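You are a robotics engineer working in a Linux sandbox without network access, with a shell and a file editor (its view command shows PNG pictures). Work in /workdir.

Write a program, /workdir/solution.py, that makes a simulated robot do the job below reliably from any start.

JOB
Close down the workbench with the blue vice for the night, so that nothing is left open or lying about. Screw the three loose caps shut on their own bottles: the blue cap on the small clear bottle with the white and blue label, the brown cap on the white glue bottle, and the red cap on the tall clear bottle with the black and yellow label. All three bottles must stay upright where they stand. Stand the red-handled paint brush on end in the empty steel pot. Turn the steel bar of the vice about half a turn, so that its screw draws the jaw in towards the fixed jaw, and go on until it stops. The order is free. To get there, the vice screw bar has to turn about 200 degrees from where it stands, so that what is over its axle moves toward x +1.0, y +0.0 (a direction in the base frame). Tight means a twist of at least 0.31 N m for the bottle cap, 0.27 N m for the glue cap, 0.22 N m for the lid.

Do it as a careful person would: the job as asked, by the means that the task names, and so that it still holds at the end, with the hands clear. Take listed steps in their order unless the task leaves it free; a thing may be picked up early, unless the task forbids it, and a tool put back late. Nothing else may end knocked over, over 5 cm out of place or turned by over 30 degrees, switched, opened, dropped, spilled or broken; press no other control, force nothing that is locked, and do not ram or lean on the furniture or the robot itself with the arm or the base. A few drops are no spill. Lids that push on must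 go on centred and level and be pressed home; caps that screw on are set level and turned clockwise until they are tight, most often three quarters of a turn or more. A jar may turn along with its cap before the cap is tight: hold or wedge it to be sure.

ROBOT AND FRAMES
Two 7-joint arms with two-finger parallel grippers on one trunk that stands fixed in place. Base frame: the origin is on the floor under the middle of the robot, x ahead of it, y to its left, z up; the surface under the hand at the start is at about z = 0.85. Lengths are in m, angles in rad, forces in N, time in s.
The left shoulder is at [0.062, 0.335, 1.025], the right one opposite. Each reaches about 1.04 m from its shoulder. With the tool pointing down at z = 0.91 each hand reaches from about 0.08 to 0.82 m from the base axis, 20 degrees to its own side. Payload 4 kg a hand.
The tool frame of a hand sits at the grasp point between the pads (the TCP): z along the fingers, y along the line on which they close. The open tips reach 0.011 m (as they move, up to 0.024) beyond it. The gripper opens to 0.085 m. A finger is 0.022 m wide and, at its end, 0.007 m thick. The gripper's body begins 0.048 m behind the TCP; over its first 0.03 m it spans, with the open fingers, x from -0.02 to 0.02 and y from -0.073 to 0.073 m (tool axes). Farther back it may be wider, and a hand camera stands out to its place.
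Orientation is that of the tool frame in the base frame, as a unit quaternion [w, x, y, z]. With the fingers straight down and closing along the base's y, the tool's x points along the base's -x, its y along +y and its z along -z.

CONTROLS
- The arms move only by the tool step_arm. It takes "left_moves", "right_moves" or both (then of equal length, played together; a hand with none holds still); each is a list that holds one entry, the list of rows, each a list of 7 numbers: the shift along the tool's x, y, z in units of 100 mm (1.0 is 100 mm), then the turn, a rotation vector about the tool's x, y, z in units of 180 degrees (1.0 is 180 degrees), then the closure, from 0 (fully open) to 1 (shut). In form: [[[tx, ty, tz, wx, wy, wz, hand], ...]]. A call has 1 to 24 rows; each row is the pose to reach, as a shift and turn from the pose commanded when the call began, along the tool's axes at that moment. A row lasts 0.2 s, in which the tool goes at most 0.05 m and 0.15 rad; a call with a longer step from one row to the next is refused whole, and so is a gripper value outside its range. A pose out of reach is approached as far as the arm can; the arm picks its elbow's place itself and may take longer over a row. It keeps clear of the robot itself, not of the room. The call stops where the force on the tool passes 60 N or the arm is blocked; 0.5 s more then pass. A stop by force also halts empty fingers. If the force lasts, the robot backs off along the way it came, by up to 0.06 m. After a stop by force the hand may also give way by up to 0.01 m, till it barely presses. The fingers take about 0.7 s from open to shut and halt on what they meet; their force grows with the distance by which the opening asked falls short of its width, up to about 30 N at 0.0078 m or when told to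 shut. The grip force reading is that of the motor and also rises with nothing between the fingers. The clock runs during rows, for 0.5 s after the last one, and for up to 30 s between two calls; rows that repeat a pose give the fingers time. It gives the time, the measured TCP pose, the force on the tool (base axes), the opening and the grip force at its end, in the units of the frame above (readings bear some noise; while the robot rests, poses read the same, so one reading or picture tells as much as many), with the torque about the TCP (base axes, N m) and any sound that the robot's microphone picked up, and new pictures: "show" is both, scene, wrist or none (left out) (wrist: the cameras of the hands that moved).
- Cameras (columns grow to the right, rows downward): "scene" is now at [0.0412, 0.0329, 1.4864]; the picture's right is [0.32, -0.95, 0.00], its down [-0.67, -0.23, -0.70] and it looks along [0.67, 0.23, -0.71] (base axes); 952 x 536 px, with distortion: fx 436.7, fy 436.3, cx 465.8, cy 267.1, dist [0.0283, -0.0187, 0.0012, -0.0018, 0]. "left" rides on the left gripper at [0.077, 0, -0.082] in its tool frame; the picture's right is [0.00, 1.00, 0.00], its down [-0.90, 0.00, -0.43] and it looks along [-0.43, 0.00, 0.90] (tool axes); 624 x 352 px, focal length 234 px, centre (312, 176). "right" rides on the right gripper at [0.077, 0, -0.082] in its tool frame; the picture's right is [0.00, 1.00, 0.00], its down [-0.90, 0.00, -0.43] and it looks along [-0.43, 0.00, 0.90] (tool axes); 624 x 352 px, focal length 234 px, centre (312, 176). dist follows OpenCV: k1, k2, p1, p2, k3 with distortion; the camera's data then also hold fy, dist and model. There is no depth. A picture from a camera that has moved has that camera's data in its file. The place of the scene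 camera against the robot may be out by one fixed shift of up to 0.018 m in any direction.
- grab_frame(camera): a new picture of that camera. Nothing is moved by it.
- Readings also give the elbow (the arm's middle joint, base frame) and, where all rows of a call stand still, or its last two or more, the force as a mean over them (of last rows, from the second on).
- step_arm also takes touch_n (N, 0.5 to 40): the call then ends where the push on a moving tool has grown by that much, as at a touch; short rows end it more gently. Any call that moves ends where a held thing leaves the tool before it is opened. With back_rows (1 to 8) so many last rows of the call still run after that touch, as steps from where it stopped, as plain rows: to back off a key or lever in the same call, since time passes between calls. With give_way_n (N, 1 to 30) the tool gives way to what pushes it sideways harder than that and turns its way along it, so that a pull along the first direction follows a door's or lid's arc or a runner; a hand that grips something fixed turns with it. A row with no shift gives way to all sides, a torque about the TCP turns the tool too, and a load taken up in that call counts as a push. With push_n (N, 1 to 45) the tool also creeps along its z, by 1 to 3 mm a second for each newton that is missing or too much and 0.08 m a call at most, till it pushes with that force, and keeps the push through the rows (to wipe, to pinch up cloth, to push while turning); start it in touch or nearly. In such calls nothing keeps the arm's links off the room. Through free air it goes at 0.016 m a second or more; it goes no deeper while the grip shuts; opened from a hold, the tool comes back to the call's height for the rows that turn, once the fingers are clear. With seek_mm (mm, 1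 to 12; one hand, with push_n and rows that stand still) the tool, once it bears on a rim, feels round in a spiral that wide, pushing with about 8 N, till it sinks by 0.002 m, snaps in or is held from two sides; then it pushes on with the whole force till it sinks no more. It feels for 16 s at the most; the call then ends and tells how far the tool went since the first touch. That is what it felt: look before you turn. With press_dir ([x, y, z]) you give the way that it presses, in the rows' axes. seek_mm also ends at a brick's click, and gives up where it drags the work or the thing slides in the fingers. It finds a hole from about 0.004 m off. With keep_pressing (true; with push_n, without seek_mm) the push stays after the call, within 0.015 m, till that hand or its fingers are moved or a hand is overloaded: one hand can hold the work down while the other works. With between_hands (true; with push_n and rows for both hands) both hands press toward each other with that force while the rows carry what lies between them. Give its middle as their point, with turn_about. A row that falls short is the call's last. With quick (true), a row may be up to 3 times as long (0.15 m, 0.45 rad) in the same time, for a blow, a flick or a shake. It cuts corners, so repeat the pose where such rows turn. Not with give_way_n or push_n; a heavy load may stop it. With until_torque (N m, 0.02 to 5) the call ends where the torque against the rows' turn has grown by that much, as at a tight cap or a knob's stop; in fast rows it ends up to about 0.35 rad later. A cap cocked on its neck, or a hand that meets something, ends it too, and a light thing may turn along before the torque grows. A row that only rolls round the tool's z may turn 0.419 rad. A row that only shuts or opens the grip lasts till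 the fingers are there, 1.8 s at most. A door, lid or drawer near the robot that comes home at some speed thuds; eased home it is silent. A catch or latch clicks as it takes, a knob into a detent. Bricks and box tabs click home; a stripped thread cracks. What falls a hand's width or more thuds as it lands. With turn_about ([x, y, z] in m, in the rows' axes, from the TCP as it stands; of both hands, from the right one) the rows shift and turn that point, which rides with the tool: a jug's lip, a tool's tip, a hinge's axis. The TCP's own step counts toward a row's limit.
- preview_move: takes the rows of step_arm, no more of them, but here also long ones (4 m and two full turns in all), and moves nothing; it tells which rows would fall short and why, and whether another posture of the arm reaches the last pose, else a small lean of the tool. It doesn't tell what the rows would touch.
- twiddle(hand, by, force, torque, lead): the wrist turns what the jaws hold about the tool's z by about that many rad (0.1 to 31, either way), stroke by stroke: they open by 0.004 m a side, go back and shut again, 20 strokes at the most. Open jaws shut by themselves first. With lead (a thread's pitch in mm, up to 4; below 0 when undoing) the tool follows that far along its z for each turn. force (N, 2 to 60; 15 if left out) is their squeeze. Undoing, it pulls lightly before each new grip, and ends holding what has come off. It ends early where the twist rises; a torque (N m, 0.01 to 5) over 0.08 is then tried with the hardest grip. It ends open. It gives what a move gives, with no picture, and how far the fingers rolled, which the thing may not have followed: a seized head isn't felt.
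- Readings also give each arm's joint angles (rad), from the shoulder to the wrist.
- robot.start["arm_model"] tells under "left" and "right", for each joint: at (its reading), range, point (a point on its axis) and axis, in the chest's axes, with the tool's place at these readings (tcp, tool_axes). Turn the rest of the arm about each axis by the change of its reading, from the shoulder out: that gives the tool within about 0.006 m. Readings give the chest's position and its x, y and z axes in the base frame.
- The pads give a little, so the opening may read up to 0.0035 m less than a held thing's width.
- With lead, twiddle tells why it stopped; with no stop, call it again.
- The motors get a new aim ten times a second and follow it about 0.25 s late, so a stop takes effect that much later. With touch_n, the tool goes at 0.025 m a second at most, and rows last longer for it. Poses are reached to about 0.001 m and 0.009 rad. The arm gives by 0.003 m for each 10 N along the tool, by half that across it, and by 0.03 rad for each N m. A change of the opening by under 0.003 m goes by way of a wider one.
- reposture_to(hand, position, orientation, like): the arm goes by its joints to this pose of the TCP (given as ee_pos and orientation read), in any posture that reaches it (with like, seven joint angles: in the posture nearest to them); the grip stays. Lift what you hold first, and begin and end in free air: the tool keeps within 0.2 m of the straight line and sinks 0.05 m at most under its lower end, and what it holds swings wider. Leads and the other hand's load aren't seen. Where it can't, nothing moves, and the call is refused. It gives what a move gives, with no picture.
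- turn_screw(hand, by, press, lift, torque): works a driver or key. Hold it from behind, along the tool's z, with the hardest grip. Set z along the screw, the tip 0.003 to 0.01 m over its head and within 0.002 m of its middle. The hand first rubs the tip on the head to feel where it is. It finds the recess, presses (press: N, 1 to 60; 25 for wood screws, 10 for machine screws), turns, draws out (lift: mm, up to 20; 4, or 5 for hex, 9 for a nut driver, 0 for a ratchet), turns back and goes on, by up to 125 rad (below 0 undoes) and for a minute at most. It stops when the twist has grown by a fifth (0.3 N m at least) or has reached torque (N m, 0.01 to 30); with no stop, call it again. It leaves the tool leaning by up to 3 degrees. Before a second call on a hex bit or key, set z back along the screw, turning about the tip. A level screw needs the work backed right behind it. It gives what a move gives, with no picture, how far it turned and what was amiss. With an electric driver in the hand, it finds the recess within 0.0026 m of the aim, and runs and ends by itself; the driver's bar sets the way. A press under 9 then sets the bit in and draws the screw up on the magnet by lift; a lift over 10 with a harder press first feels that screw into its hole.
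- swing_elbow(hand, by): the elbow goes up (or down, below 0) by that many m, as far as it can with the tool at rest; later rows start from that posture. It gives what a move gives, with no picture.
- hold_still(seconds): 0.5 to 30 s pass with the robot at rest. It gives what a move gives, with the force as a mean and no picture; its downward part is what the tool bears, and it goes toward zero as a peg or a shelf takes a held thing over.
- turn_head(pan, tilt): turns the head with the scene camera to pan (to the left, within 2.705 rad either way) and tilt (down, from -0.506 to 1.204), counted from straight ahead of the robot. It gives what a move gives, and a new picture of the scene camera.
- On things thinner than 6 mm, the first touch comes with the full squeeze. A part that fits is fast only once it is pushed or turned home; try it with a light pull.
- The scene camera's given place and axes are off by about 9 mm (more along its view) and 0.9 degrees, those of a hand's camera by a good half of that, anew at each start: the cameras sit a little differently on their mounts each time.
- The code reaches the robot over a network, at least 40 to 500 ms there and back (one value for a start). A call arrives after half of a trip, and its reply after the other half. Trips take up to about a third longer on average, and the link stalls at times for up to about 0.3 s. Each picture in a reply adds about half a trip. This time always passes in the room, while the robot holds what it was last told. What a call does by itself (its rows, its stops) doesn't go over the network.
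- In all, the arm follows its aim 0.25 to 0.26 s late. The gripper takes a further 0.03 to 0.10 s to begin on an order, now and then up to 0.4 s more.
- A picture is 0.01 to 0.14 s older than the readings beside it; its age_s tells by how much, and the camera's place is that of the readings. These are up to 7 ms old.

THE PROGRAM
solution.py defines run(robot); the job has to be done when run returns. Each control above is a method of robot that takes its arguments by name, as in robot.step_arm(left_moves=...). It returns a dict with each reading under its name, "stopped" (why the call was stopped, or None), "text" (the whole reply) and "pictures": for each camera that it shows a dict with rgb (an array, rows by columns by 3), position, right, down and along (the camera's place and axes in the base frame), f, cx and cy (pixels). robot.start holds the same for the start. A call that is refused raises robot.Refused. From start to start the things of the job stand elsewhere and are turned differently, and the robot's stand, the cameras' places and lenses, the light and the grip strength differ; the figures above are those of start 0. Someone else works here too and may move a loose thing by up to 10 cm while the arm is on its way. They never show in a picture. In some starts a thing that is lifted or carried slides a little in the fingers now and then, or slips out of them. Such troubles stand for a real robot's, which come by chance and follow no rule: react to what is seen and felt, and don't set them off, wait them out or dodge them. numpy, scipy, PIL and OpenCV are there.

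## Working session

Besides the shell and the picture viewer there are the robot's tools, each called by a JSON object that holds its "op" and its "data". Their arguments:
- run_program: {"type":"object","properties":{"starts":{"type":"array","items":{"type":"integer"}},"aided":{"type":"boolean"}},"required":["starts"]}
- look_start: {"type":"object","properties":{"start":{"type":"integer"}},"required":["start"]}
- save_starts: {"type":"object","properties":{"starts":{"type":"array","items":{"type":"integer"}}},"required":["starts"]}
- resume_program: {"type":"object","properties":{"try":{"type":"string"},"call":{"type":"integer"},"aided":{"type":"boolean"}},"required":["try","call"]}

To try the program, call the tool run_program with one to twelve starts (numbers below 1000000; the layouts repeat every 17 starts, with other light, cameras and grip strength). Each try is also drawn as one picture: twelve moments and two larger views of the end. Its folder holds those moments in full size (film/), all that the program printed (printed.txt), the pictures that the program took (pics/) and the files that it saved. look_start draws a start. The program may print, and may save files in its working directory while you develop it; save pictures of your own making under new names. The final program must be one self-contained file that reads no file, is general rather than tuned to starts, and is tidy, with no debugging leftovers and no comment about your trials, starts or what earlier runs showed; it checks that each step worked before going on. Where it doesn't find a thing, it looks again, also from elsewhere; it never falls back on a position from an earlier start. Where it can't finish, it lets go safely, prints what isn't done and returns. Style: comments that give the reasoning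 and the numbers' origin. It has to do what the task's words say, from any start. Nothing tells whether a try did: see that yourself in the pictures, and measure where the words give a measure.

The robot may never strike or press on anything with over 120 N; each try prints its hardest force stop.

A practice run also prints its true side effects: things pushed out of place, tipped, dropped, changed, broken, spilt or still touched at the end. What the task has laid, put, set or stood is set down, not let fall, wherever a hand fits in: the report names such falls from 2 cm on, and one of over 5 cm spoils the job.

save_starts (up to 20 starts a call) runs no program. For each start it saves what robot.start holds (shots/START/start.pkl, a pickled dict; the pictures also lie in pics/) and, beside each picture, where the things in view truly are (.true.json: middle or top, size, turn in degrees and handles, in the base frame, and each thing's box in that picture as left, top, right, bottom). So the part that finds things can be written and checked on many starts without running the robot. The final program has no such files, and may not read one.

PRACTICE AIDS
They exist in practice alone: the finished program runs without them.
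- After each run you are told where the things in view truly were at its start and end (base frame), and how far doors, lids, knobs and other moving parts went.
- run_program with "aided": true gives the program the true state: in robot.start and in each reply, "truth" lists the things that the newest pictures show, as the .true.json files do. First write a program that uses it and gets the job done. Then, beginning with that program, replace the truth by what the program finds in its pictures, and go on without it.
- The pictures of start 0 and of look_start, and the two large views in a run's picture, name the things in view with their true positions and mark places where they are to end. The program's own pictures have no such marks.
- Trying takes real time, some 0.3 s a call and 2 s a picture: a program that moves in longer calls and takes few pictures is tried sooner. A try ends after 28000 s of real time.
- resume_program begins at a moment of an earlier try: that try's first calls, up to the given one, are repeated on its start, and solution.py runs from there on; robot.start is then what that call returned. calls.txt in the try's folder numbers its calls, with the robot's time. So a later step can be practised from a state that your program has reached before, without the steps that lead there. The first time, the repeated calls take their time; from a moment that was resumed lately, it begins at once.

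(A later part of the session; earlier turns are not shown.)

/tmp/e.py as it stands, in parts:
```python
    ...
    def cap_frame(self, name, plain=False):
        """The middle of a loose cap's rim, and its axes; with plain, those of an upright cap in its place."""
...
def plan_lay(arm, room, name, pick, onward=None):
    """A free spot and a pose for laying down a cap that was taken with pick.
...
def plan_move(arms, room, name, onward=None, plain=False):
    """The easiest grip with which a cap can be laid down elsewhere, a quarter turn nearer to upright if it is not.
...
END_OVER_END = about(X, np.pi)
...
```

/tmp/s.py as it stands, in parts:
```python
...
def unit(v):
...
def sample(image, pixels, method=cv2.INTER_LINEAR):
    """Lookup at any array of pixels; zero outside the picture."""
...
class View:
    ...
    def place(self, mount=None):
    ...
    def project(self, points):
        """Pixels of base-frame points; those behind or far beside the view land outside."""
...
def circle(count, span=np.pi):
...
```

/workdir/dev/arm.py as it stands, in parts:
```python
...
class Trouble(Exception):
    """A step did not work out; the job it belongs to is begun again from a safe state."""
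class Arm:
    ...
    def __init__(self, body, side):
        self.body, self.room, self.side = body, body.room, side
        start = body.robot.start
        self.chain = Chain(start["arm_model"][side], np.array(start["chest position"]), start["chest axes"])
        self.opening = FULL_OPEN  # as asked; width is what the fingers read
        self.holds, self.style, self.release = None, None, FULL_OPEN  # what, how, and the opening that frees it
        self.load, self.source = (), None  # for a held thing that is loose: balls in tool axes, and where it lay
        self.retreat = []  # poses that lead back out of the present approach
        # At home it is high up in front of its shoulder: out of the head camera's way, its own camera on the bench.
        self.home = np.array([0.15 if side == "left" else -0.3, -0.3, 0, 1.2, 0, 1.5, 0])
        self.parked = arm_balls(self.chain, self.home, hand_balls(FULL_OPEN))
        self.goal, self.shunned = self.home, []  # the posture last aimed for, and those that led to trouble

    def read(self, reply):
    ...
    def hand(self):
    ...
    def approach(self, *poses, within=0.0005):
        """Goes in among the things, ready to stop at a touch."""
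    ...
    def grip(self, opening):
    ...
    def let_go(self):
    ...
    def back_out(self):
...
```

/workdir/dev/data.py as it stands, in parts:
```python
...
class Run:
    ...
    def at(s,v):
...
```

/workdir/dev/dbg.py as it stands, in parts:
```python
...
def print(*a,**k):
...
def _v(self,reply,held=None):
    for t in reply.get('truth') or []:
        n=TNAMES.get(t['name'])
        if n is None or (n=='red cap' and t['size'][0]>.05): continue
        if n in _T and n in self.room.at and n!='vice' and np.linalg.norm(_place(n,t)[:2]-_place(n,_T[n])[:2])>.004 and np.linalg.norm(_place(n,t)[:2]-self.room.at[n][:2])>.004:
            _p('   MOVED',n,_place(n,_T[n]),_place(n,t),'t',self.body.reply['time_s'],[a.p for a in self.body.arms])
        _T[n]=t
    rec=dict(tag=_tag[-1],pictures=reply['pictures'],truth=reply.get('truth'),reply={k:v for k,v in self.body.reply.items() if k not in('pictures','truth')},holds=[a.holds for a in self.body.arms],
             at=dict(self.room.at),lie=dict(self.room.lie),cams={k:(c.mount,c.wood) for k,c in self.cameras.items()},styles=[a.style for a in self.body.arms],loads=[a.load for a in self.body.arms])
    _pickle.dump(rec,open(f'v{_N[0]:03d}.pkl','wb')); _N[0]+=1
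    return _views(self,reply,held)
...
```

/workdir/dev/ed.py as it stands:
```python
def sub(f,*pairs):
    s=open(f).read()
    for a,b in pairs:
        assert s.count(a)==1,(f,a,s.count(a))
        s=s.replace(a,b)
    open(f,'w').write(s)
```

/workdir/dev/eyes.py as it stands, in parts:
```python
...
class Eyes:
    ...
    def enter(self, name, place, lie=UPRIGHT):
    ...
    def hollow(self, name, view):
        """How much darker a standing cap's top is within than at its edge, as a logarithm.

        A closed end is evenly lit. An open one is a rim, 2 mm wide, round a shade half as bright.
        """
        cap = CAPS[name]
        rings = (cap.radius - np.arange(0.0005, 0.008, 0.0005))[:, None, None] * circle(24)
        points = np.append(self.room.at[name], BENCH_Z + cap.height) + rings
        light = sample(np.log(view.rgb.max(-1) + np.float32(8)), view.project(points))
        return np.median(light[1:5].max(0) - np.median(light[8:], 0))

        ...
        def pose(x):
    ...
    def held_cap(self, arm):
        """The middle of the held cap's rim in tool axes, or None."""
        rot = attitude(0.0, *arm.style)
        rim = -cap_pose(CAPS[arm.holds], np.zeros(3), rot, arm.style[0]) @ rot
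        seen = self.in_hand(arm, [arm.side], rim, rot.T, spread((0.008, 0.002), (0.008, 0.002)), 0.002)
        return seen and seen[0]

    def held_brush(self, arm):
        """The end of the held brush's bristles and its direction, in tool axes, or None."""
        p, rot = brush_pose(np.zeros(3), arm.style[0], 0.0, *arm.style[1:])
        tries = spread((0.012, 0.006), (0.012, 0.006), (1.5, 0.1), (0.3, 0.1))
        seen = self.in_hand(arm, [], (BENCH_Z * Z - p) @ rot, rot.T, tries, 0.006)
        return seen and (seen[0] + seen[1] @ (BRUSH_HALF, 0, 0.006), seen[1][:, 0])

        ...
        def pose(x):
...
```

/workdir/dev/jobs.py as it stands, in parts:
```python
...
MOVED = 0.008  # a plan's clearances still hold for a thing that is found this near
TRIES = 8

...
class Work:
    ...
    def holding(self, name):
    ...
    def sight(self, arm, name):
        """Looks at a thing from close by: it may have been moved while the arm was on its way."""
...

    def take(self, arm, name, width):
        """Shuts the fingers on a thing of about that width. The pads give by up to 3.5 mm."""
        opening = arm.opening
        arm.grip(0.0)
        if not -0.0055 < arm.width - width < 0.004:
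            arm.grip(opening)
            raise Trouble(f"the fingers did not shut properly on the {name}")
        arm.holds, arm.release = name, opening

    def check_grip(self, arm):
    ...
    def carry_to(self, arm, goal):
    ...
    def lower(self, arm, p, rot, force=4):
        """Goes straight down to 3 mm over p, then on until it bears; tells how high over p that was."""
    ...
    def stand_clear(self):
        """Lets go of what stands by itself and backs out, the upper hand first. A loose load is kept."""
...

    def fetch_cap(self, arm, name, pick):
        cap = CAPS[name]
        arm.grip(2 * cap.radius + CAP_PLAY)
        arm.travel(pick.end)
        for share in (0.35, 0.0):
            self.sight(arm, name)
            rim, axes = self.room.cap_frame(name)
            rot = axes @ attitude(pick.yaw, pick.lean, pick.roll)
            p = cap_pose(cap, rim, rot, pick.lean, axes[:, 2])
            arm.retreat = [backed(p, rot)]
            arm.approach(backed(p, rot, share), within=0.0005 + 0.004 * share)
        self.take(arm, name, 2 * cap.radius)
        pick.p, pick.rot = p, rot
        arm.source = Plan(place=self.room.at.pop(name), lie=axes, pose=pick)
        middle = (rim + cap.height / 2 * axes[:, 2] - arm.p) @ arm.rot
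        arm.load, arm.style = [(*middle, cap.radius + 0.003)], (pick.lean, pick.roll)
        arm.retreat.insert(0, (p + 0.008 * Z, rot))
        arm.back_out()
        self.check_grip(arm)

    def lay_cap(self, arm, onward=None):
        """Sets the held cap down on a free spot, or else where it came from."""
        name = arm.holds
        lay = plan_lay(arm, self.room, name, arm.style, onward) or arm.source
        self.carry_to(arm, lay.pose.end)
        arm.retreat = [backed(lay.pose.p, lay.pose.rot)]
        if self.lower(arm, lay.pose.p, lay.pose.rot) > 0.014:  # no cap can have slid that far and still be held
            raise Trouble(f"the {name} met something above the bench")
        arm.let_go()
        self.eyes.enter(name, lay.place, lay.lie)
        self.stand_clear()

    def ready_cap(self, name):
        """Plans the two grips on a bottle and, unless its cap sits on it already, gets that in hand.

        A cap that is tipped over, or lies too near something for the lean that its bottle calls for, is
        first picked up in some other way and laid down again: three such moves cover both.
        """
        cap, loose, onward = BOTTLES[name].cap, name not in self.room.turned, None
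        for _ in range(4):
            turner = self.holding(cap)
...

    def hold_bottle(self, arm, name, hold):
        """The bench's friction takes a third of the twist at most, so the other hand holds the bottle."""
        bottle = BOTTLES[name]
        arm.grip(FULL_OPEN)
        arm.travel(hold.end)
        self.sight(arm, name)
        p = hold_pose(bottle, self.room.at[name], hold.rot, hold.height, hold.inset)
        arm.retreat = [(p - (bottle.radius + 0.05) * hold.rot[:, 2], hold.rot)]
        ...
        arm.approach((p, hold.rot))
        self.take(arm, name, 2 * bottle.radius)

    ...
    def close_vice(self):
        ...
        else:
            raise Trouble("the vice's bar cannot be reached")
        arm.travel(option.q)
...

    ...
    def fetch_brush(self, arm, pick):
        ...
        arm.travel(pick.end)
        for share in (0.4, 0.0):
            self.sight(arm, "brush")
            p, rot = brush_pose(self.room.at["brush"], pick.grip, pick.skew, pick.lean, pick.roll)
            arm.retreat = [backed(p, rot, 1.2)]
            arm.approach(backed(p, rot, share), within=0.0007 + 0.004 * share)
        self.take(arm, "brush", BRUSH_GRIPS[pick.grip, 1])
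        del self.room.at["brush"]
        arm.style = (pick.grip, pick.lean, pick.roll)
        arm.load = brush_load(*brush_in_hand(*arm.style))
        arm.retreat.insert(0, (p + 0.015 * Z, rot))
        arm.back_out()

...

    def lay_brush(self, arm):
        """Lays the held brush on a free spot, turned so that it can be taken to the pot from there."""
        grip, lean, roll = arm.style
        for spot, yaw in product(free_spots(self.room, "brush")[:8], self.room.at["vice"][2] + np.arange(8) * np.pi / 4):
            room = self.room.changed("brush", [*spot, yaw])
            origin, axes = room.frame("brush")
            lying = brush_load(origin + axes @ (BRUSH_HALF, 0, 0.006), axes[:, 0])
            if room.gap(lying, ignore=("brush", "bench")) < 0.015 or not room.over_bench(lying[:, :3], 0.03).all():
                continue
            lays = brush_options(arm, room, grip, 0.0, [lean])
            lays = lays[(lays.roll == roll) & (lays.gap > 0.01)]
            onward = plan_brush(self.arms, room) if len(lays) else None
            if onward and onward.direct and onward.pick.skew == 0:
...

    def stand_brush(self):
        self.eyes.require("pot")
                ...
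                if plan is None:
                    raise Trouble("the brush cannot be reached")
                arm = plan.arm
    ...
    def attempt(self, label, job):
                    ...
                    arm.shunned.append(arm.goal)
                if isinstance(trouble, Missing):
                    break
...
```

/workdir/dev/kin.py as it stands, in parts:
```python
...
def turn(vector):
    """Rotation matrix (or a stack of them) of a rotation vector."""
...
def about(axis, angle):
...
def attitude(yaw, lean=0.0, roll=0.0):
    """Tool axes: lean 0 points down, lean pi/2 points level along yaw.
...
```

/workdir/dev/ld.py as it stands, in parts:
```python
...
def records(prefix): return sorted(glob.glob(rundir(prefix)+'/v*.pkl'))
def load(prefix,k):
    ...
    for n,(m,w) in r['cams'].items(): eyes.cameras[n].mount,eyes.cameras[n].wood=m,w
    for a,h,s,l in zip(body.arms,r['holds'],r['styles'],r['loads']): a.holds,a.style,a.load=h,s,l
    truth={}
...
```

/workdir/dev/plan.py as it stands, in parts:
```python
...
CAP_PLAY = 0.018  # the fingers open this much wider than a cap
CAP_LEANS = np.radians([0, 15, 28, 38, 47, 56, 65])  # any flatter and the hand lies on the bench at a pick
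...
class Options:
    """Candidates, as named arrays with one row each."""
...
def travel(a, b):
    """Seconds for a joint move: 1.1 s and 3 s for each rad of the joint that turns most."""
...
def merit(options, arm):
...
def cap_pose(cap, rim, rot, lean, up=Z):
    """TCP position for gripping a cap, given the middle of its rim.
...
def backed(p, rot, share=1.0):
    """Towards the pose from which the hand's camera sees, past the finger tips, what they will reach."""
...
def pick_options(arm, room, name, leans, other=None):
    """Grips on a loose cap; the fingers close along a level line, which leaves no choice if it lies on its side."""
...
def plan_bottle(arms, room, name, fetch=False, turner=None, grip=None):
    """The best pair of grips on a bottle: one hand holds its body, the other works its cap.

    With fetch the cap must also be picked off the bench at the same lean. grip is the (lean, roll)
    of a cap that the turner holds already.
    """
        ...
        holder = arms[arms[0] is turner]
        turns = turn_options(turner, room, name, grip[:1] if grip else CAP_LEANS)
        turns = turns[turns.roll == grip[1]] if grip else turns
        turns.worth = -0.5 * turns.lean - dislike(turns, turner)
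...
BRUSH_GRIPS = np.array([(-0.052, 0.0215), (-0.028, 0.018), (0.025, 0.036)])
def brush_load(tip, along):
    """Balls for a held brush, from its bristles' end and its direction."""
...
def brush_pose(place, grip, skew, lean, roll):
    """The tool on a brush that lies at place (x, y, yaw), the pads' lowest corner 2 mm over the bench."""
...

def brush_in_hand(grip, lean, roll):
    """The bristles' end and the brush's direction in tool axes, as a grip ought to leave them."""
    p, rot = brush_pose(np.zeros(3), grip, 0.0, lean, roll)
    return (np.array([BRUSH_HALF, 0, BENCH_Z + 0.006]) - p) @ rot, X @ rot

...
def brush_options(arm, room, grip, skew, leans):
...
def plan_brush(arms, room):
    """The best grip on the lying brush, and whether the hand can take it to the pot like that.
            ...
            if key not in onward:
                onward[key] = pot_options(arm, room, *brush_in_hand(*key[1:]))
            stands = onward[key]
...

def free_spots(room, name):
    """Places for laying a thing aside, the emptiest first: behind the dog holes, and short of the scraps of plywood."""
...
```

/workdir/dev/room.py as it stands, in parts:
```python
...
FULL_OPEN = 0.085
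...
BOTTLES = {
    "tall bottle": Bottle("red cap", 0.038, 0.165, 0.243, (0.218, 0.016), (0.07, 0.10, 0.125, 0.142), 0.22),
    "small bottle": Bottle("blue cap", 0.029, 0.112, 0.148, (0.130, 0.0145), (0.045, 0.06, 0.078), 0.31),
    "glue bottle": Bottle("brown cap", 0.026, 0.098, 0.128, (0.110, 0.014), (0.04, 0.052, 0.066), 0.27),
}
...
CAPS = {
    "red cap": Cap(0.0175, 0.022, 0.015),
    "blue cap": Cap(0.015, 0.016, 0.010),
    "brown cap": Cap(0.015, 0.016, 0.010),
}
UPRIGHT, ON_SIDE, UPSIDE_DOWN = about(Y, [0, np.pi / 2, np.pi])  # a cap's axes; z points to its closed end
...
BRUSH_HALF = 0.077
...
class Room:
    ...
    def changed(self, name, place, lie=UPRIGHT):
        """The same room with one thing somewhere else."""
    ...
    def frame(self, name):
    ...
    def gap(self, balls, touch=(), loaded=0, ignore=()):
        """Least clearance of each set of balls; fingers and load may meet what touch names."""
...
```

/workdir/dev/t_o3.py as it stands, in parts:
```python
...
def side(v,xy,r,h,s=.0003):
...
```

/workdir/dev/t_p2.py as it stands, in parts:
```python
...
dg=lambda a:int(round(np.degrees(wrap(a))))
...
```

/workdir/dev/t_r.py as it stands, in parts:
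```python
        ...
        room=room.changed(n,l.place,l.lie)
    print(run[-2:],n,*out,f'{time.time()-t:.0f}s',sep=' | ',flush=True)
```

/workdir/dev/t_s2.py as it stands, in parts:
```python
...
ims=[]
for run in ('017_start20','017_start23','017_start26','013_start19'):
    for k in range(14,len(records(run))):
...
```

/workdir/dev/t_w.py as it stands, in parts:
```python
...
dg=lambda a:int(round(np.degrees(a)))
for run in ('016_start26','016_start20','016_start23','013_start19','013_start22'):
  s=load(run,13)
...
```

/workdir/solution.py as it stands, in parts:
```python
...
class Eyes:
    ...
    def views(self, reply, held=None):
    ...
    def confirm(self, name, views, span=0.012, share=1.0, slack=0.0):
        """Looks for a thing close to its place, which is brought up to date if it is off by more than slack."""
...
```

```bash
cd /workdir/dev; PYTHONPATH=. python3 /tmp/e.py; cat > /tmp/e2.py <<'E'
from ed import sub
s=open('jobs.py').read()
a=s.index('    def fetch_cap'); b=s.index('    def hold_bottle')
s=s[:a]+'''    def fetch_cap(self, arm, name, pick):
        cap = CAPS[name]
        arm.grip(2 * cap.radius + CAP_PLAY)
        arm.travel(pick.end)
        for share in (0.35, 0.0):
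            self.sight(arm, name)
            rim, axes = self.room.cap_frame(name, pick.plain)
            pick.rot = axes @ attitude(pick.yaw, pick.lean, pick.roll)
            pick.p = cap_pose(cap, rim, pick.rot, pick.lean, axes[:, 2])
            arm.retreat = [backed(pick.p, pick.rot)]
            arm.approach(backed(pick.p, pick.rot, share), within=0.0005 + 0.004 * share)
        widths = (cap.height, np.hypot(cap.height, 2 * cap.radius)) if pick.plain else (2 * cap.radius,)
        self.take(arm, name, *widths)
        arm.source = Plan(place=self.room.at.pop(name), lie=self.room.lie[name], pose=pick)
        middle = (rim + cap.height / 2 * axes[:, 2] - arm.p) @ arm.rot
        arm.load = [(*middle, cap.radius + 0.003)]
        arm.retreat.insert(0, (pick.p + 0.008 * Z, pick.rot))
        arm.back_out()
        self.check_grip(arm)

    def lay_cap(self, arm, onward=None):
        """Sets the held cap down on a free spot, or else where it came from."""
        name = arm.holds
        lay = plan_lay(arm, self.room, name, arm.source.pose, onward) or arm.source
        self.carry_to(arm, lay.pose.end)
        arm.retreat = [backed(lay.pose.p, lay.pose.rot)]
        if self.lower(arm, lay.pose.p, lay.pose.rot) > 0.014:  # no cap can have slid that far and still be held
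            raise Trouble(f"the {name} met something above the bench")
        arm.let_go()
        self.eyes.enter(name, lay.place, lay.lie)
        self.stand_clear()

    def ready_cap(self, name):
        """Plans the two grips on a bottle and, unless its cap sits on it already, gets that in hand.

        A cap that is tipped over, or lies too near something for the lean that its bottle calls for, is
        first picked up in some other way and laid down again. Which end is up shows only once it stands.
        """
        cap, loose, onward = BOTTLES[name].cap, name not in self.room.turned, None
        for _ in range(5):
            turner = self.holding(cap)
            if turner:
                upright = turner.source.lie[2, 2] > 0.5
                plan = upright and plan_bottle(self.arms, self.room, name, turner=turner, grip=turner.source.pose)
                if plan:
                    return plan
                self.lay_cap(turner, onward)
            upright = not loose or self.room.lie[cap][2, 2] > 0.5
            if upright:
                plan = plan_bottle(self.arms, self.room, name, fetch=loose)
                if plan:
                    break
                onward = loose and plan_bottle(self.arms, self.room, name)
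                if not onward:
                    raise Hopeless(f"no pair of grips reaches the {name} and its cap")
            move = plan_move(self.arms, self.room, cap, onward) or not upright and plan_move(self.arms, self.room, cap, plain=True)
            if not move:
                raise Hopeless(f"the {cap} cannot be reached")
            self.fetch_cap(move.arm, cap, move.pick)
        else:
            raise Trouble(f"the {cap} cannot be taken in a way that suits its bottle")
        if loose:
            turner = plan.turner
            picks = pick_options(turner, self.room, cap, [plan.turn.lean], plan.holder.balls)
            picks = picks[picks.roll == plan.turn.roll]
            if not len(picks):
                raise Trouble(f"the other arm is in the way of the {cap}")
            worth = merit(picks, turner) - 0.08 * travel(picks.end, plan.turn.end)
            self.fetch_cap(turner, cap, picks[(worth - exposure(turner.chain, self.room, picks.end, plan.turn.end)).argmax()])
        return plan

'''+s[b:]
open('jobs.py','w').write(s)
sub('jobs.py',
('''    def take(self, arm, name, width):
        """Shuts the fingers on a thing of about that width. The pads give by up to 3.5 mm."""
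        opening = arm.opening
        arm.grip(0.0)
        if not -0.0055 < arm.width - width < 0.004:''','''    def take(self, arm, name, *widths):
        """Shuts the fingers on a thing of about that width, or between those. The pads give by up to 3.5 mm."""
        opening = arm.opening
        arm.grip(0.0)
        if not widths[0] - 0.0055 < arm.width < widths[-1] + 0.004:'''),
('''        for share in (0.4, 0.0):
            self.sight(arm, "brush")
            p, rot = brush_pose(self.room.at["brush"], pick.grip, pick.skew, pick.lean, pick.roll)
            arm.retreat = [backed(p, rot, 1.2)]
            arm.approach(backed(p, rot, share), within=0.0007 + 0.004 * share)
        self.take(arm, "brush", BRUSH_GRIPS[pick.grip, 1])
        del self.room.at["brush"]
        arm.style = (pick.grip, pick.lean, pick.roll)
        arm.load = brush_load(*brush_in_hand(*arm.style))
        arm.retreat.insert(0, (p + 0.015 * Z, rot))
''','''        for share in (0.4, 0.0):
            self.sight(arm, "brush")
            pick.p, pick.rot = brush_pose(self.room.at["brush"], pick.grip, pick.skew, pick.lean, pick.roll)
            arm.retreat = [backed(pick.p, pick.rot, 1.2)]
            arm.approach(backed(pick.p, pick.rot, share), within=0.0007 + 0.004 * share)
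        self.take(arm, "brush", BRUSH_GRIPS[pick.grip, 1])
        arm.source = Plan(place=self.room.at.pop("brush") + (0, 0, pick.skew), pose=pick)
        arm.load = brush_load(*brush_in_hand(pick))
        arm.retreat.insert(0, (pick.p + 0.015 * Z, pick.rot))
'''),
('if isinstance(trouble, Missing):','if isinstance(trouble, Hopeless):'),
('raise Trouble("the brush cannot be reached")','raise Hopeless("the brush cannot be reached")'),
('''raise Trouble("the vice's bar cannot be reached")''','''raise Hopeless("the vice's bar cannot be reached")'''),
('TRIES = 8','TRIES = 12'),
)
s=open('jobs.py').read()
a=s.index('    def lay_brush'); b=s.index('    def stand_brush')
s=s[:a]+'''    def lay_brush(self, arm):
        """Lays the held brush on a free spot, or else where it came from."""
        lay = plan_lay_brush(arm, self.room, arm.source.pose) or arm.source
        self.carry_to(arm, lay.pose.end)
        arm.retreat = [backed(lay.pose.p, lay.pose.rot, 1.2)]
        # A brush that hangs in the fingers touches early; the bench then turns it flat again.
        self.lower(arm, lay.pose.p, lay.pose.rot, force=12)
        arm.let_go()
        self.eyes.enter("brush", lay.place)
        self.stand_clear()

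'''+s[b:]
open('jobs.py','w').write(s)
sub('plan.py',
('''def brush_in_hand(grip, lean, roll):
    """The bristles' end and the brush's direction in tool axes, as a grip ought to leave them."""
    p, rot = brush_pose(np.zeros(3), grip, 0.0, lean, roll)
''','''def brush_in_hand(pick):
    """The bristles' end and the brush's direction in tool axes, as a pick ought to leave them."""
    p, rot = brush_pose(np.zeros(3), pick.grip, 0.0, pick.lean, pick.roll)
'''),
('*brush_in_hand(*key[1:]))','*brush_in_hand(pick))'),
('''def free_spots(room, name):''','''def plan_lay_brush(arm, room, pick):
    """A free spot and a pose for laying down the brush, turned so that it can be taken to the pot from there."""
    for spot, yaw in product(free_spots(room, "brush")[:8], room.at["vice"][2] + np.arange(8) * np.pi / 4):
        after = room.changed("brush", [*spot, yaw])
        origin, axes = after.frame("brush")
        lying = brush_load(origin + axes @ (BRUSH_HALF, 0, 0.006), axes[:, 0])
        if after.gap(lying, ignore=("brush", "bench")) < 0.015 or after.inland(lying[:, :3]).min() < 0.03:
            continue
        lays = brush_options(arm, after, pick.grip, 0.0, [pick.lean])
        lays = lays[(lays.roll == pick.roll) & (lays.gap > 0.01)]
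        onward = len(lays) and plan_brush([arm, arm.other], after)
        if onward and onward.direct and onward.pick.skew == 0:
            return Plan(place=after.at["brush"], pose=lays[merit(lays, arm).argmax()])
    return None


def free_spots(room, name):'''),
('''    With fetch the cap must also be picked off the bench at the same lean. grip is the (lean, roll)
    of a cap that the turner holds already.''','''    With fetch the cap must also be picked off the bench at the same lean. grip is the pick with which
    the turner holds it already.'''),
('''grip[:1] if grip else CAP_LEANS)
        turns = turns[turns.roll == grip[1]] if grip else turns''','''CAP_LEANS if grip is None else [grip.lean])
        turns = turns if grip is None else turns[turns.roll == grip.roll]'''),
)
sub('eyes.py',
('''        rot = attitude(0.0, *arm.style)
        rim = -cap_pose(CAPS[arm.holds], np.zeros(3), rot, arm.style[0]) @ rot
''','''        pick = arm.source.pose
        rot = attitude(0.0, pick.lean, pick.roll)
        rim = -cap_pose(CAPS[arm.holds], np.zeros(3), rot, pick.lean) @ rot
'''),
('''        p, rot = brush_pose(np.zeros(3), arm.style[0], 0.0, *arm.style[1:])
''','''        pick = arm.source.pose
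        p, rot = brush_pose(np.zeros(3), pick.grip, 0.0, pick.lean, pick.roll)
'''))
sub('arm.py',
('''        self.holds, self.style, self.release = None, None, FULL_OPEN  # what, how, and the opening that frees it
        self.load, self.source = (), None  # for a held thing that is loose: balls in tool axes, and where it lay
''','''        self.holds, self.release = None, FULL_OPEN  # what, and the opening that frees it
        self.load, self.source = (), None  # for a held thing that is loose: balls in tool axes, where and how it was taken
'''))
sub('dbg.py',("styles=[a.style for a in self.body.arms]","styles=[a.source and dict(vars(a.source),pose=vars(a.source.pose)) for a in self.body.arms]"))
sub('ld.py',("a.holds,a.style,a.load=h,s,l","a.holds,a.source,a.load=h,NS(**dict(s,pose=Options(**s['pose']))) if isinstance(s,dict) else None,l"))
E
PYTHONPATH=. python3 /tmp/e2.py; grep -n "style\|over_bench" kin.py room.py plan.py arm.py cam.py find.py eyes.py jobs.py
cat > t_d.py <<'E'
"""random drop places: which can be rescued?"""
from ld import *
import time,sys
rng=np.random.default_rng(int(sys.argv[1])); dg=lambda a:int(round(np.degrees(a)))
res=[]
for run in ('017_start26','017_start20','017_start23','013_start19','013_start22'):
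  s=load(run,13); s.room.lie=dict.fromkeys(CAPS,UPRIGHT); o,A=s.room.frame('vice')
  for k in range(int(sys.argv[2])):
    n=list(CAPS)[k%3]; cap=CAPS[n]
    while True:
        u,v=rng.uniform(-.11,.6),rng.uniform(.09,.70); p=o+A@(u,v,.012)
        g=s.room.gap(np.array([[*p,0.]]),ignore=(n,'bench','clutter'))
        if g>cap.radius*.8: break
    kind=rng.choice(3,p=[.25,.5,.25]); lie=[UPRIGHT,about(Z,rng.uniform(0,6.28))@ON_SIDE,END_OVER_END][kind]
    room=s.room.changed(n,p[:2],lie); out=[]; t=time.time(); ok=True
    for _ in range(4):
        m=plan_move(s.arms,room,n) or (room.lie[n][2,2]<.5 and plan_move(s.arms,room,n,plain=True))
        if not m: out.append('NONE'); ok=False; break
        l=plan_lay(m.arm,room,n,m.pick)
        out.append(f'{m.arm.side[0]}{"P" if m.pick.plain else ""}{dg(m.pick.lean)}/g{m.pick.gap*1000:.0f}')
        room=room.changed(n,l.place,l.lie)
        if room.lie[n][2,2]>.5: break
    res.append((run,n,u,v,kind,ok,float(g),time.time()-t,out))
    if not ok or time.time()-t>15: print(run[-2:],n[:3],f'u {u:.2f} v {v:.2f} kind {kind} g {g:.3f}',*out,f'{time.time()-t:.0f}s',flush=True)
print(sum(r[5] for r in res),len(res),'plain',sum('P' in r[8][0] for r in res),'time',np.mean([r[7] for r in res]))
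E
(OMP_NUM_THREADS=1 python3 t_d.py 1 14 > /tmp/d1.txt 2>&1 &) ; OMP_NUM_THREADS=1 python3 t_d.py 2 14; sleep 20; cat /tmp/d1.txt
```

```text
plan.py:459:    def free_share(self, a, b, want, over_bench):
plan.py:469:        if over_bench:
26 red u 0.47 v 0.15 kind 1 g 0.044 NONE 0s
26 bro u 0.12 v 0.65 kind 1 g 0.036 NONE 0s
26 bro u 0.38 v 0.30 kind 1 g 0.028 NONE 0s
26 red u 0.39 v 0.37 kind 2 g 0.024 NONE 0s
26 blu u 0.31 v 0.56 kind 1 g 0.036 NONE 0s
23 red u 0.39 v 0.54 kind 2 g 0.023 NONE 0s
23 red u 0.41 v 0.63 kind 0 g 0.023 NONE 0s
23 bro u 0.45 v 0.53 kind 2 g 0.065 NONE 0s
19 red u 0.37 v 0.54 kind 1 g 0.022 NONE 0s
19 blu u 0.52 v 0.67 kind 0 g 0.017 NONE 0s
19 bro u -0.08 v 0.47 kind 1 g 0.017 NONE 0s
22 red u 0.14 v 0.61 kind 0 g 0.019 NONE 0s
22 bro u 0.10 v 0.67 kind 0 g 0.023 NONE 0s
22 red u 0.20 v 0.52 kind 1 g 0.040 NONE 0s
22 bro u 0.47 v 0.51 kind 1 g 0.069 NONE 0s
22 red u 0.54 v 0.65 kind 1 g 0.039 NONE 0s
54 70 plain 18 time 0.7734894105366298
26 red u 0.25 v 0.67 kind 0 g 0.020 NONE 0s
26 blu u 0.33 v 0.65 kind 0 g 0.040 NONE 0s
26 red u 0.25 v 0.55 kind 0 g 0.024 NONE 0s
26 blu u 0.50 v 0.62 kind 2 g 0.075 NONE 0s
26 bro u 0.35 v 0.53 kind 2 g 0.033 NONE 0s
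20 blu u 0.48 v 0.63 kind 1 g 0.060 NONE 0s
20 bro u 0.60 v 0.24 kind 1 g 0.073 NONE 0s
20 red u -0.03 v 0.21 kind 1 g 0.015 NONE 0s
23 red u 0.45 v 0.55 kind 1 g 0.056 NONE 0s
23 blu u 0.38 v 0.40 kind 0 g 0.017 NONE 0s
23 red u 0.17 v 0.66 kind 0 g 0.026 NONE 0s
19 blu u 0.00 v 0.67 kind 0 g 0.019 NONE 0s
19 blu u 0.42 v 0.49 kind 1 g 0.072 NONE 0s
22 blu u 0.13 v 0.62 kind 1 g 0.022 NONE 0s
22 bro u 0.55 v 0.47 kind 0 g 0.100 NONE 0s
22 bro u 0.37 v 0.51 kind 0 g 0.046 NONE 0s
22 red u 0.35 v 0.67 kind 1 g 0.022 NONE 0s
22 blu u 0.34 v 0.12 kind 0 g 0.021 NONE 0s
52 70 plain 20 time 0.7868085759026664
```

```bash
cd /workdir/dev
python3 build.py kin room plan arm cam find eyes jobs dbg; python3 -m pyflakes ../solution.py 2>&1 | head; cat > t_s3.py <<'E'
from ld import *
import time
for run in ('017_start20','017_start23','017_start26','013_start19'):
    out=[]
    for k in range(14,len(records(run))):
        r=pickle.load(open(records(run)[k],'rb'))
        if not (r['tag'].startswith('pinpoint') and r['tag'].endswith('cap')): continue
        s=load(run,k); n=s.tag[9:]; t=s.truth.get(n)
        if not t or n not in s.room.at or 'scene' in r['pictures']: continue
        vs=s.views(); t0=time.time(); ok=s.eyes.confirm(n,vs); t0=time.time()-t0
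        h,f=s.eyes.tell_ends(n,vs[0]); z=s.room.lie[n][2,2]
        tilt=int(round(np.degrees(np.arccos(z))))
        out.append(f"{k}{n[:2]}{'' if ok else '!'} {t['tilt']}{'' if tilt==t['tilt'] else '≠%d'%tilt} h{h:.2f} f{f:.1f}")
    print(run,f'{t0:.2f}s',' | '.join(out))
E
OMP_NUM_THREADS=1 python3 t_s3.py
```

```text
python3.13: No module named pyflakes
017_start20 0.03s 14re 0 h-0.06 f-1.0 | 15re 0 h-0.05 f-1.0 | 16re 90 h0.62 f0.8 | 17re 90 h0.85 f0.9 | 21bl 0 h-0.00 f-1.0 | 22bl 0 h0.01 f-1.0 | 23bl 90 h0.58 f0.4 | 24bl 90 h0.39 f0.4 | 70bl 180 h0.55 f0.9 | 74bl 180 h0.79 f-0.5 | 75bl 180 h0.71 f-0.3 | 76bl 90 h0.37 f0.8 | 77bl 90 h0.22 f0.9 | 87bl 180 h0.66 f0.9 | 91bl 180 h0.87 f-1.0 | 92bl 180 h0.61 f-1.0 | 93bl 90 h0.31 f0.3 | 94bl 90 h0.12 f0.2 | 116re 180 h0.49 f0.9 | 120re 180 h0.65 f-1.0 | 121re 180 h0.79 f-1.0
017_start23 0.03s 14re 0 h-0.06 f-1.0 | 15re 0 h-0.04 f-1.0 | 16re 90 h0.16 f0.4 | 17re 90 h0.17 f0.3 | 21bl 0 h-0.02 f-1.0 | 22bl 0 h0.01 f-1.0 | 32br 0 h0.04 f-0.5 | 33br 0≠180 h0.15 f-0.3 | 34br 90 h1.15 f0.7 | 35br 90 h1.18 f0.8 | 39br 180 h1.43 f0.8 | 43br 180 h0.85 f-0.6 | 44br 180 h1.00 f-0.4 | 45br 90 h0.17 f0.2 | 46br 90 h0.08 f0.2 | 81re 180 h0.81 f1.0 | 85re 180 h0.70 f-1.0 | 86re 180 h0.93 f-1.0 | 87re 90 h0.09 f0.2 | 88re 90 h0.13 f0.1 | 122bl 90 h-0.08 f-0.0 | 123bl 90 h-0.07 f-0.0 | 127bl 90 h-0.01 f0.0 | 131bl 90 h-0.07 f-0.0 | 132bl 90 h-0.00 f-0.0 | 134bl! 90≠0 h0.09 f0.6
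017_start26 0.03s 14re 0 h-0.01 f-0.9 | 15re 0 h0.01 f-1.0 | 16re 90 h0.31 f0.7 | 17re 90 h0.44 f0.8 | 21bl 0 h0.03 f-0.7 | 22bl 0 h0.10 f-0.6 | 23bl 90 h0.74 f0.7 | 24bl 90 h1.03 f0.8 | 28br 0 h0.12 f-0.5 | 29br 0≠180 h0.09 f-0.4 | 30br 90 h1.06 f0.7 | 34br 90 h1.02 f0.7 | 35br 90 h1.02 f0.8 | 45br 90 h0.08 f0.3 | 46br 90 h0.07 f0.3 | 57bl 180 h0.80 f0.9 | 61bl 180 h0.58 f-0.9 | 62bl 180 h0.83 f-1.0 | 63bl 90 h0.29 f0.7 | 64bl 90 h0.13 f0.8 | 65bl 0 h-0.01 f0.9 | 66bl 0 h0.05 f0.9 | 77re 180 h0.99 f1.0 | 81re 180 h0.63 f-0.9 | 82re 180 h0.71 f-1.0 | 83re 90 h0.30 f0.7 | 84re 90 h0.18 f0.8
013_start19 0.03s 14br 0 h0.07 f0.7 | 15br 0 h0.03 f0.6 | 26bl 0 h0.00 f0.9 | 27bl 0 h-0.00 f0.9 | 37bl 180 h0.63 f0.9 | 38bl 180 h0.61 f0.9 | 46bl 180 h0.69 f0.9 | 47bl 180 h0.69 f0.9 | 55bl 180 h0.70 f0.8 | 56bl 180 h0.54 f0.7 | 64bl 180 h0.69 f0.9 | 65bl 180 h0.69 f0.9 | 73bl 180 h0.72 f0.9 | 74bl 180 h0.69 f0.9 | 82bl 180 h0.71 f0.8 | 83bl 180 h0.57 f0.7 | 91bl 180 h0.86 f1.0 | 92bl 180 h0.83 f1.0 | 146bl 180 h0.67 f1.0 | 147bl 180 h0.72 f1.0 | 182bl 180 h0.63 f1.0 | 183bl 180 h0.74 f1.0 | 191bl 180 h0.76 f0.9 | 192bl 180 h0.65 f0.9 | 200bl 180 h0.66 f0.9 | 201bl 180 h0.67 f0.9
```

```bash
cd /workdir/dev; cat > t_s4.py <<'E'
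from ld import *
res={}
for run in ('017_start20','017_start23','017_start26','013_start19'):
    for k in range(14,len(records(run))):
        r=pickle.load(open(records(run)[k],'rb'))
        if not (r['tag'].startswith('pinpoint') and r['tag'].endswith('cap')): continue
        s=load(run,k); n=s.tag[9:]; t=s.truth.get(n)
        if not t or n not in s.room.at or 'scene' in r['pictures']: continue
        view=s.views()[0]
        if not s.eyes.confirm(n,[view]): continue
        cap,(rim,axes)=CAPS[n],s.room.cap_frame(n)
        facing = unit(view.place()[0] - rim-cap.height/2*axes[:,2]) @ axes[:, 2]
        if abs(facing)<.5: continue
        rings = (cap.radius - np.arange(0.0005, 0.008, 0.0005))[:, None, None] * circle(24)
        points = rim + (rings + cap.height * (facing > 0) * Z) @ axes.T
        light = sample(np.log(view.rgb.max(-1) + np.float32(8)), view.project(points))
        d=light[1:5].max(0) - np.median(light[8:], 0)
        op={0:False,180:True}.get(t['tilt'],k<40)
        res.setdefault((t['tilt']==90,op),[]).append((*np.percentile(d,[15,25,35,50]),np.median(light[2:4].mean(0) - np.median(light[8:], 0))))
for k,v in res.items(): v=np.array(v); print('side,open',k,len(v),v.min(0).round(2),v.max(0).round(2))
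E
OMP_NUM_THREADS=1 python3 t_s4.py
```

```text
side,open (False, False) 20 [-0.24 -0.22 -0.15 -0.06 -0.29] [0.02 0.04 0.06 0.12 0.05]
side,open (True, True) 11 [0.06 0.15 0.21 0.31 0.19] [0.99 1.07 1.11 1.18 0.8 ]
side,open (False, True) 41 [0.29 0.4  0.42 0.49 0.38] [0.7  0.9  1.18 1.43 1.25]
side,open (True, False) 6 [-0.04 -0.01  0.04  0.13 -0.01] [0.08 0.11 0.27 0.37 0.14]
```

```bash
cd /workdir/dev; python3 - <<'E'
from ed import sub
sub('eyes.py',('''        A closed end is evenly lit. An open one is a rim, 2 mm wide, round a shade half as bright.
''','''        A closed end is evenly lit. An open one is a rim, 2 mm wide and nearly all round, about a shade half as bright.
'''),('''hollow = np.median(light[1:5].max(0) - np.median(light[8:], 0))''','''hollow = np.percentile(light[1:5].max(0) - np.median(light[8:], 0), 25)'''),('(hollow > 0.3)','(hollow > 0.2)'))
E
python3 build.py kin room plan arm cam find eyes jobs dbg
```

```text
(no output)
```

{"op": "run_program", "data": {"starts": [102,103,104,109,110,112], "aided": true}}

```text
start 102: the program ran to its end; ended at 550 s after 292 calls; force stops 0; side effects: none; picture: runs/018_start102/film.png
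truly, at the start (base frame, m): alcohol bottle middle [0.608, 0.326, 0.924], turned -96.0 degrees; round glue bottle middle [0.333, 0.087, 0.914], turned 128.0 degrees; sugar soap bottle middle [0.878, 0.257, 0.971], turned -116.0 degrees; paint brush middle [0.568, -0.082, 0.856], turned -150.0 degrees; brush pot middle [0.887, -0.064, 0.89], turned 179.0 degrees; foam model stand middle [1.564, -1.513, 0.943], turned -90.0 degrees; vice screw bar middle [0.38, -0.199, 0.896], turned to 200.0 degrees (shut 0.0, open 200.0); vice jaw middle [0.38, -0.124, 0.92], slid to 0.0033 (shut 0.0, open 0.08); wood stain tin middle [0.45, 0.375, 0.909], turned -10.0 degrees; glue cap middle [0.544, 0.07, 0.858], turned -90.0 degrees; lid middle [0.75, 0.395, 1.023], turned -10.0 degrees
truly, at the end (base frame, m): alcohol bottle middle [0.608, 0.327, 0.924], turned -96.0 degrees; round glue bottle middle [0.333, 0.087, 0.914], turned 127.0 degrees; sugar soap bottle middle [0.879, 0.257, 0.971], turned -116.0 degrees; paint brush middle [0.888, -0.064, 0.931], turned 63.0 degrees; brush pot middle [0.887, -0.064, 0.89], turned 179.0 degrees; foam model stand middle [1.564, -1.513, 0.943], turned -90.0 degrees; vice screw bar middle [0.38, -0.195, 0.896], turned to -0.0 degrees (shut 0.0, open 200.0)
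truly, parts that move: vice screw bar turns from 0 (shut) to 200 (open) degrees: 200 at the start, -0 to 200 on the way, -0 at the end; vice jaw slides from 0 (shut) to 80 (open) mm: 3.3 at the start, -0 to 3.3 on the way, -0 at the end; left side bench drawer slides from 0 (shut) to 385 (open) mm: 0 at the start, 0 to 0 on the way, 0 at the end
Done: closing the glue bottle.
Done: closing the small bottle.
Done: closing the tall bottle.
Done: standing the brush in the pot.
Done: closing the vice.
All five jobs are done.

start 103: the program ran to its end; ended at 793 s after 499 calls; force stops 0; side effects: none; picture: runs/018_start103/film.png
truly, at the start (base frame, m): alcohol bottle middle [0.605, 0.334, 0.924], turned 117.0 degrees; round glue bottle middle [0.651, 0.236, 0.914], turned -54.0 degrees; sugar soap bottle middle [0.824, 0.322, 0.971], turned 31.0 degrees; paint brush middle [0.634, 0.029, 0.856], turned -152.0 degrees; brush pot middle [0.962, 0.282, 0.89], turned 165.0 degrees; vice screw bar middle [0.38, -0.149, 0.896], turned to 200.0 degrees (shut 0.0, open 200.0); vice jaw middle [0.38, -0.074, 0.92], slid to 0.0033 (shut 0.0, open 0.08); wood stain tin middle [0.45, 0.425, 0.909], turned -10.0 degrees
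truly, at the end (base frame, m): alcohol bottle middle [0.604, 0.334, 0.924], turned 117.0 degrees; round glue bottle middle [0.652, 0.235, 0.914], turned -55.0 degrees; sugar soap bottle middle [0.826, 0.322, 0.971], turned 31.0 degrees; paint brush middle [0.96, 0.281, 0.931], turned 41.0 degrees; brush pot middle [0.962, 0.282, 0.89], turned 165.0 degrees; vice screw bar middle [0.38, -0.145, 0.896], turned to -0.0 degrees (shut 0.0, open 200.0)
truly, parts that move: vice screw bar turns from 0 (shut) to 200 (open) degrees: 200 at the start, -0 to 200 on the way, -0 at the end; vice jaw slides from 0 (shut) to 80 (open) mm: 3.3 at the start, -0 to 3.3 on the way, -0 at the end; left side bench drawer slides from 0 (shut) to 385 (open) mm: 0 at the start, 0 to 0 on the way, 0 at the end
Done: closing the glue bottle.
Done: closing the small bottle.
While closing the tall bottle: the tall bottle is no longer where it was.
While closing the tall bottle: the tall bottle is no longer where it was.
While closing the tall bottle: the tall bottle is no longer where it was.
While closing the tall bottle: the tall bottle is no longer where it was.
While closing the tall bottle: the tall bottle is no longer where it was.
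While closing the tall bottle: the tall bottle is no longer where it was.
While closing the tall bottle: the tall bottle is no longer where it was.
While closing the tall bottle: the tall bottle is no longer where it was.
Done: closing the tall bottle.
Done: standing the brush in the pot.
Done: closing the vice.
All five jobs are done.

start 104: the program ran to its end; ended at 681 s after 351 calls; force stops 0; side effects: none; picture: runs/018_start104/film.png
truly, at the start (base frame, m): alcohol bottle middle [0.503, 0.249, 0.924], turned 59.0 degrees; round glue bottle middle [0.269, 0.291, 0.914], turned 0.0 degrees; sugar soap bottle middle [0.737, 0.246, 0.971], turned -110.0 degrees; paint brush middle [0.571, 0.011, 0.856], turned -153.0 degrees; brush pot middle [0.838, 0.204, 0.89], turned 82.0 degrees; vice screw bar middle [0.38, -0.149, 0.896], turned to 200.0 degrees (shut 0.0, open 200.0); vice jaw middle [0.38, -0.074, 0.92], slid to 0.0033 (shut 0.0, open 0.08); wood stain tin middle [0.45, 0.425, 0.909], turned -10.0 degrees; glue cap middle [0.413, 0.12, 0.858], turned -90.0 degrees; bottle cap middle [0.503, 0.12, 0.858], turned -90.0 degrees; lid middle [0.593, 0.12, 0.861], turned -90.0 degrees
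truly, at the end (base frame, m): alcohol bottle middle [0.502, 0.248, 0.924], turned 59.0 degrees; round glue bottle middle [0.269, 0.291, 0.914], turned -2.0 degrees; sugar soap bottle middle [0.737, 0.247, 0.971], turned -110.0 degrees; paint brush middle [0.845, 0.219, 0.924], turned -115.0 degrees; brush pot middle [0.838, 0.204, 0.89], turned 82.0 degrees; foam model stand middle [1.564, -1.463, 0.943], turned -90.0 degrees; vice screw bar middle [0.38, -0.145, 0.896], turned to -0.0 degrees (shut 0.0, open 200.0); bottle cap middle [0.502, 0.248, 0.994], turned -10.0 degrees; glue cap middle [0.269, 0.291, 0.974], turned 19.0 degrees
truly, parts that move: vice screw bar turns from 0 (shut) to 200 (open) degrees: 200 at the start, -0 to 200 on the way, -0 at the end; vice jaw slides from 0 (shut) to 80 (open) mm: 3.3 at the start, -0 to 3.3 on the way, -0 at the end; left side bench drawer slides from 0 (shut) to 385 (open) mm: 0 at the start, 0 to 0 on the way, 0 at the end
Done: closing the glue bottle.
While closing the small bottle: the blue cap did not go over the neck.
Done: closing the small bottle.
Done: closing the tall bottle.
Done: standing the brush in the pot.
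Done: closing the vice.
All five jobs are done.

start 109: the program ran to its end; ended at 573 s after 310 calls; force stops 0; side effects: none; picture: runs/018_start109/film.png
truly, at the start (base frame, m): alcohol bottle middle [0.513, 0.21, 0.924], turned -59.0 degrees; round glue bottle middle [0.329, 0.423, 0.914], turned -144.0 degrees; sugar soap bottle middle [0.631, 0.427, 0.971], turned 176.0 degrees; paint brush middle [0.564, -0.009, 0.856], turned -134.0 degrees; brush pot middle [0.69, 0.007, 0.89], turned -46.0 degrees; vice screw bar middle [0.38, -0.149, 0.896], turned to 200.0 degrees (shut 0.0, open 200.0); wood stain tin middle [0.45, 0.425, 0.909], turned -10.0 degrees; vice jaw middle [0.38, -0.074, 0.92], slid to 0.0033 (shut 0.0, open 0.08); glue cap middle [0.411, 0.12, 0.858], turned -90.0 degrees; bottle cap middle [0.501, 0.12, 0.858], turned -90.0 degrees; lid middle [0.75, 0.445, 1.023], turned -10.0 degrees
truly, at the end (base frame, m): alcohol bottle middle [0.514, 0.209, 0.924], turned -61.0 degrees; round glue bottle middle [0.329, 0.423, 0.914], turned -144.0 degrees; sugar soap bottle middle [0.632, 0.427, 0.971], turned 176.0 degrees; paint brush middle [0.695, 0.024, 0.923], turned -106.0 degrees; brush pot middle [0.69, 0.007, 0.89], turned -46.0 degrees; foam model stand middle [1.564, -1.463, 0.943], turned -90.0 degrees; vice screw bar middle [0.38, -0.145, 0.896], turned to -0.0 degrees (shut 0.0, open 200.0); lid middle [0.632, 0.427, 1.086], turned 14.0 degrees; bottle cap middle [0.514, 0.209, 0.994], turned 121.0 degrees; glue cap middle [0.329, 0.423, 0.974], turned 8.0 degrees
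truly, parts that move: vice screw bar turns from 0 (shut) to 200 (open) degrees: 200 at the start, -0 to 200 on the way, -0 at the end; vice jaw slides from 0 (shut) to 80 (open) mm: 3.3 at the start, -0 to 3.3 on the way, 0 at the end; left side bench drawer slides from 0 (shut) to 385 (open) mm: 0 at the start, 0 to 0 on the way, 0 at the end
Done: closing the glue bottle.
Done: closing the small bottle.
Done: closing the tall bottle.
While standing the brush in the pot: the brush has slipped out of the fingers.
Done: standing the brush in the pot.
Done: closing the vice.
All five jobs are done.

start 110: the program ran to its end; ended at 528 s after 314 calls; force stops 0; side effects: none; picture: runs/018_start110/film.png
truly, at the start (base frame, m): alcohol bottle middle [0.758, -0.164, 0.924], turned 91.0 degrees; round glue bottle middle [0.406, 0.161, 0.914], turned 127.0 degrees; sugar soap bottle middle [0.904, 0.148, 0.971], turned -174.0 degrees; paint brush middle [0.519, -0.113, 0.856], turned -110.0 degrees; brush pot middle [0.957, -0.138, 0.89], turned -64.0 degrees; vice screw bar middle [0.305, -0.091, 0.896], turned to 200.0 degrees (shut 0.0, open 200.0); vice jaw middle [0.358, -0.038, 0.92], slid to 0.0033 (shut 0.0, open 0.08); glue cap middle [0.555, 0.039, 0.858], turned -135.0 degrees
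truly, at the end (base frame, m): alcohol bottle middle [0.758, -0.164, 0.924], turned 92.0 degrees; round glue bottle middle [0.405, 0.16, 0.914], turned 128.0 degrees; sugar soap bottle middle [0.907, 0.147, 0.971], turned -174.0 degrees; paint brush middle [0.958, -0.138, 0.931], turned -42.0 degrees; brush pot middle [0.957, -0.138, 0.89], turned -64.0 degrees; vice screw bar middle [0.307, -0.089, 0.896], turned to -0.0 degrees (shut 0.0, open 200.0); glue cap middle [0.405, 0.16, 0.974], turned -3.0 degrees
truly, parts that move: vice screw bar turns from 0 (shut) to 200 (open) degrees: 200 at the start, -0 to 200 on the way, -0 at the end; vice jaw slides from 0 (shut) to 80 (open) mm: 3.3 at the start, -0 to 3.3 on the way, -0 at the end; left side bench drawer slides from 0 (shut) to 385 (open) mm: 0 at the start, 0 to 0 on the way, 0 at the end
Done: closing the glue bottle.
Done: closing the small bottle.
Done: closing the tall bottle.
While standing the brush in the pot: the brush is not quite as it was seen before.
Done: standing the brush in the pot.
Done: closing the vice.
All five jobs are done.

start 112: the program ran to its end; ended at 679 s after 430 calls; force stops 0; side effects: none; picture: runs/018_start112/film.png
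truly, at the start (base frame, m): alcohol bottle middle [0.63, 0.36, 0.924], turned 88.0 degrees; round glue bottle middle [0.336, 0.489, 0.914], turned 73.0 degrees; sugar soap bottle middle [0.599, 0.516, 0.971], turned -18.0 degrees; paint brush middle [0.801, 0.178, 0.856], turned -38.0 degrees; brush pot middle [0.868, 0.359, 0.89], turned -91.0 degrees; vice screw bar middle [0.38, -0.099, 0.896], turned to 200.0 degrees (shut 0.0, open 200.0); vice jaw middle [0.38, -0.024, 0.92], slid to 0.0033 (shut 0.0, open 0.08); wood stain tin middle [0.45, 0.475, 0.909], turned -10.0 degrees; glue cap middle [0.51, 0.21, 0.858], turned -90.0 degrees; bottle cap middle [0.6, 0.21, 0.858], turned -90.0 degrees
truly, at the end (base frame, m): alcohol bottle middle [0.629, 0.362, 0.924], turned 89.0 degrees; round glue bottle middle [0.338, 0.492, 0.914], turned 67.0 degrees; sugar soap bottle middle [0.598, 0.517, 0.971], turned -14.0 degrees; paint brush middle [0.882, 0.369, 0.924], turned -144.0 degrees; brush pot middle [0.868, 0.359, 0.89], turned -91.0 degrees; foam model stand middle [1.564, -1.413, 0.943], turned -90.0 degrees; vice screw bar middle [0.38, -0.095, 0.896], turned to 0.0 degrees (shut 0.0, open 200.0); lid middle [0.598, 0.517, 1.086], turned 4.0 degrees
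truly, parts that move: vice screw bar turns from 0 (shut) to 200 (open) degrees: 200 at the start, -0 to 200 on the way, 0 at the end; vice jaw slides from 0 (shut) to 80 (open) mm: 3.3 at the start, -0 to 3.3 on the way, 0 at the end; left side bench drawer slides from 0 (shut) to 385 (open) mm: 0 at the start, 0 to 0 on the way, 0 at the end
While closing the glue bottle: the left arm was stopped on its way: stopped (left hand): the held thing left the tool; the commanded pose is now the measured one.
Done: closing the glue bottle.
Done: closing the small bottle.
Done: closing the tall bottle.
While standing the brush in the pot: the pot is no longer where it was.
While standing the brush in the pot: the pot is nowhere to be seen.
Done: closing the vice.
Done: standing the brush in the pot.
All five jobs are done.
```

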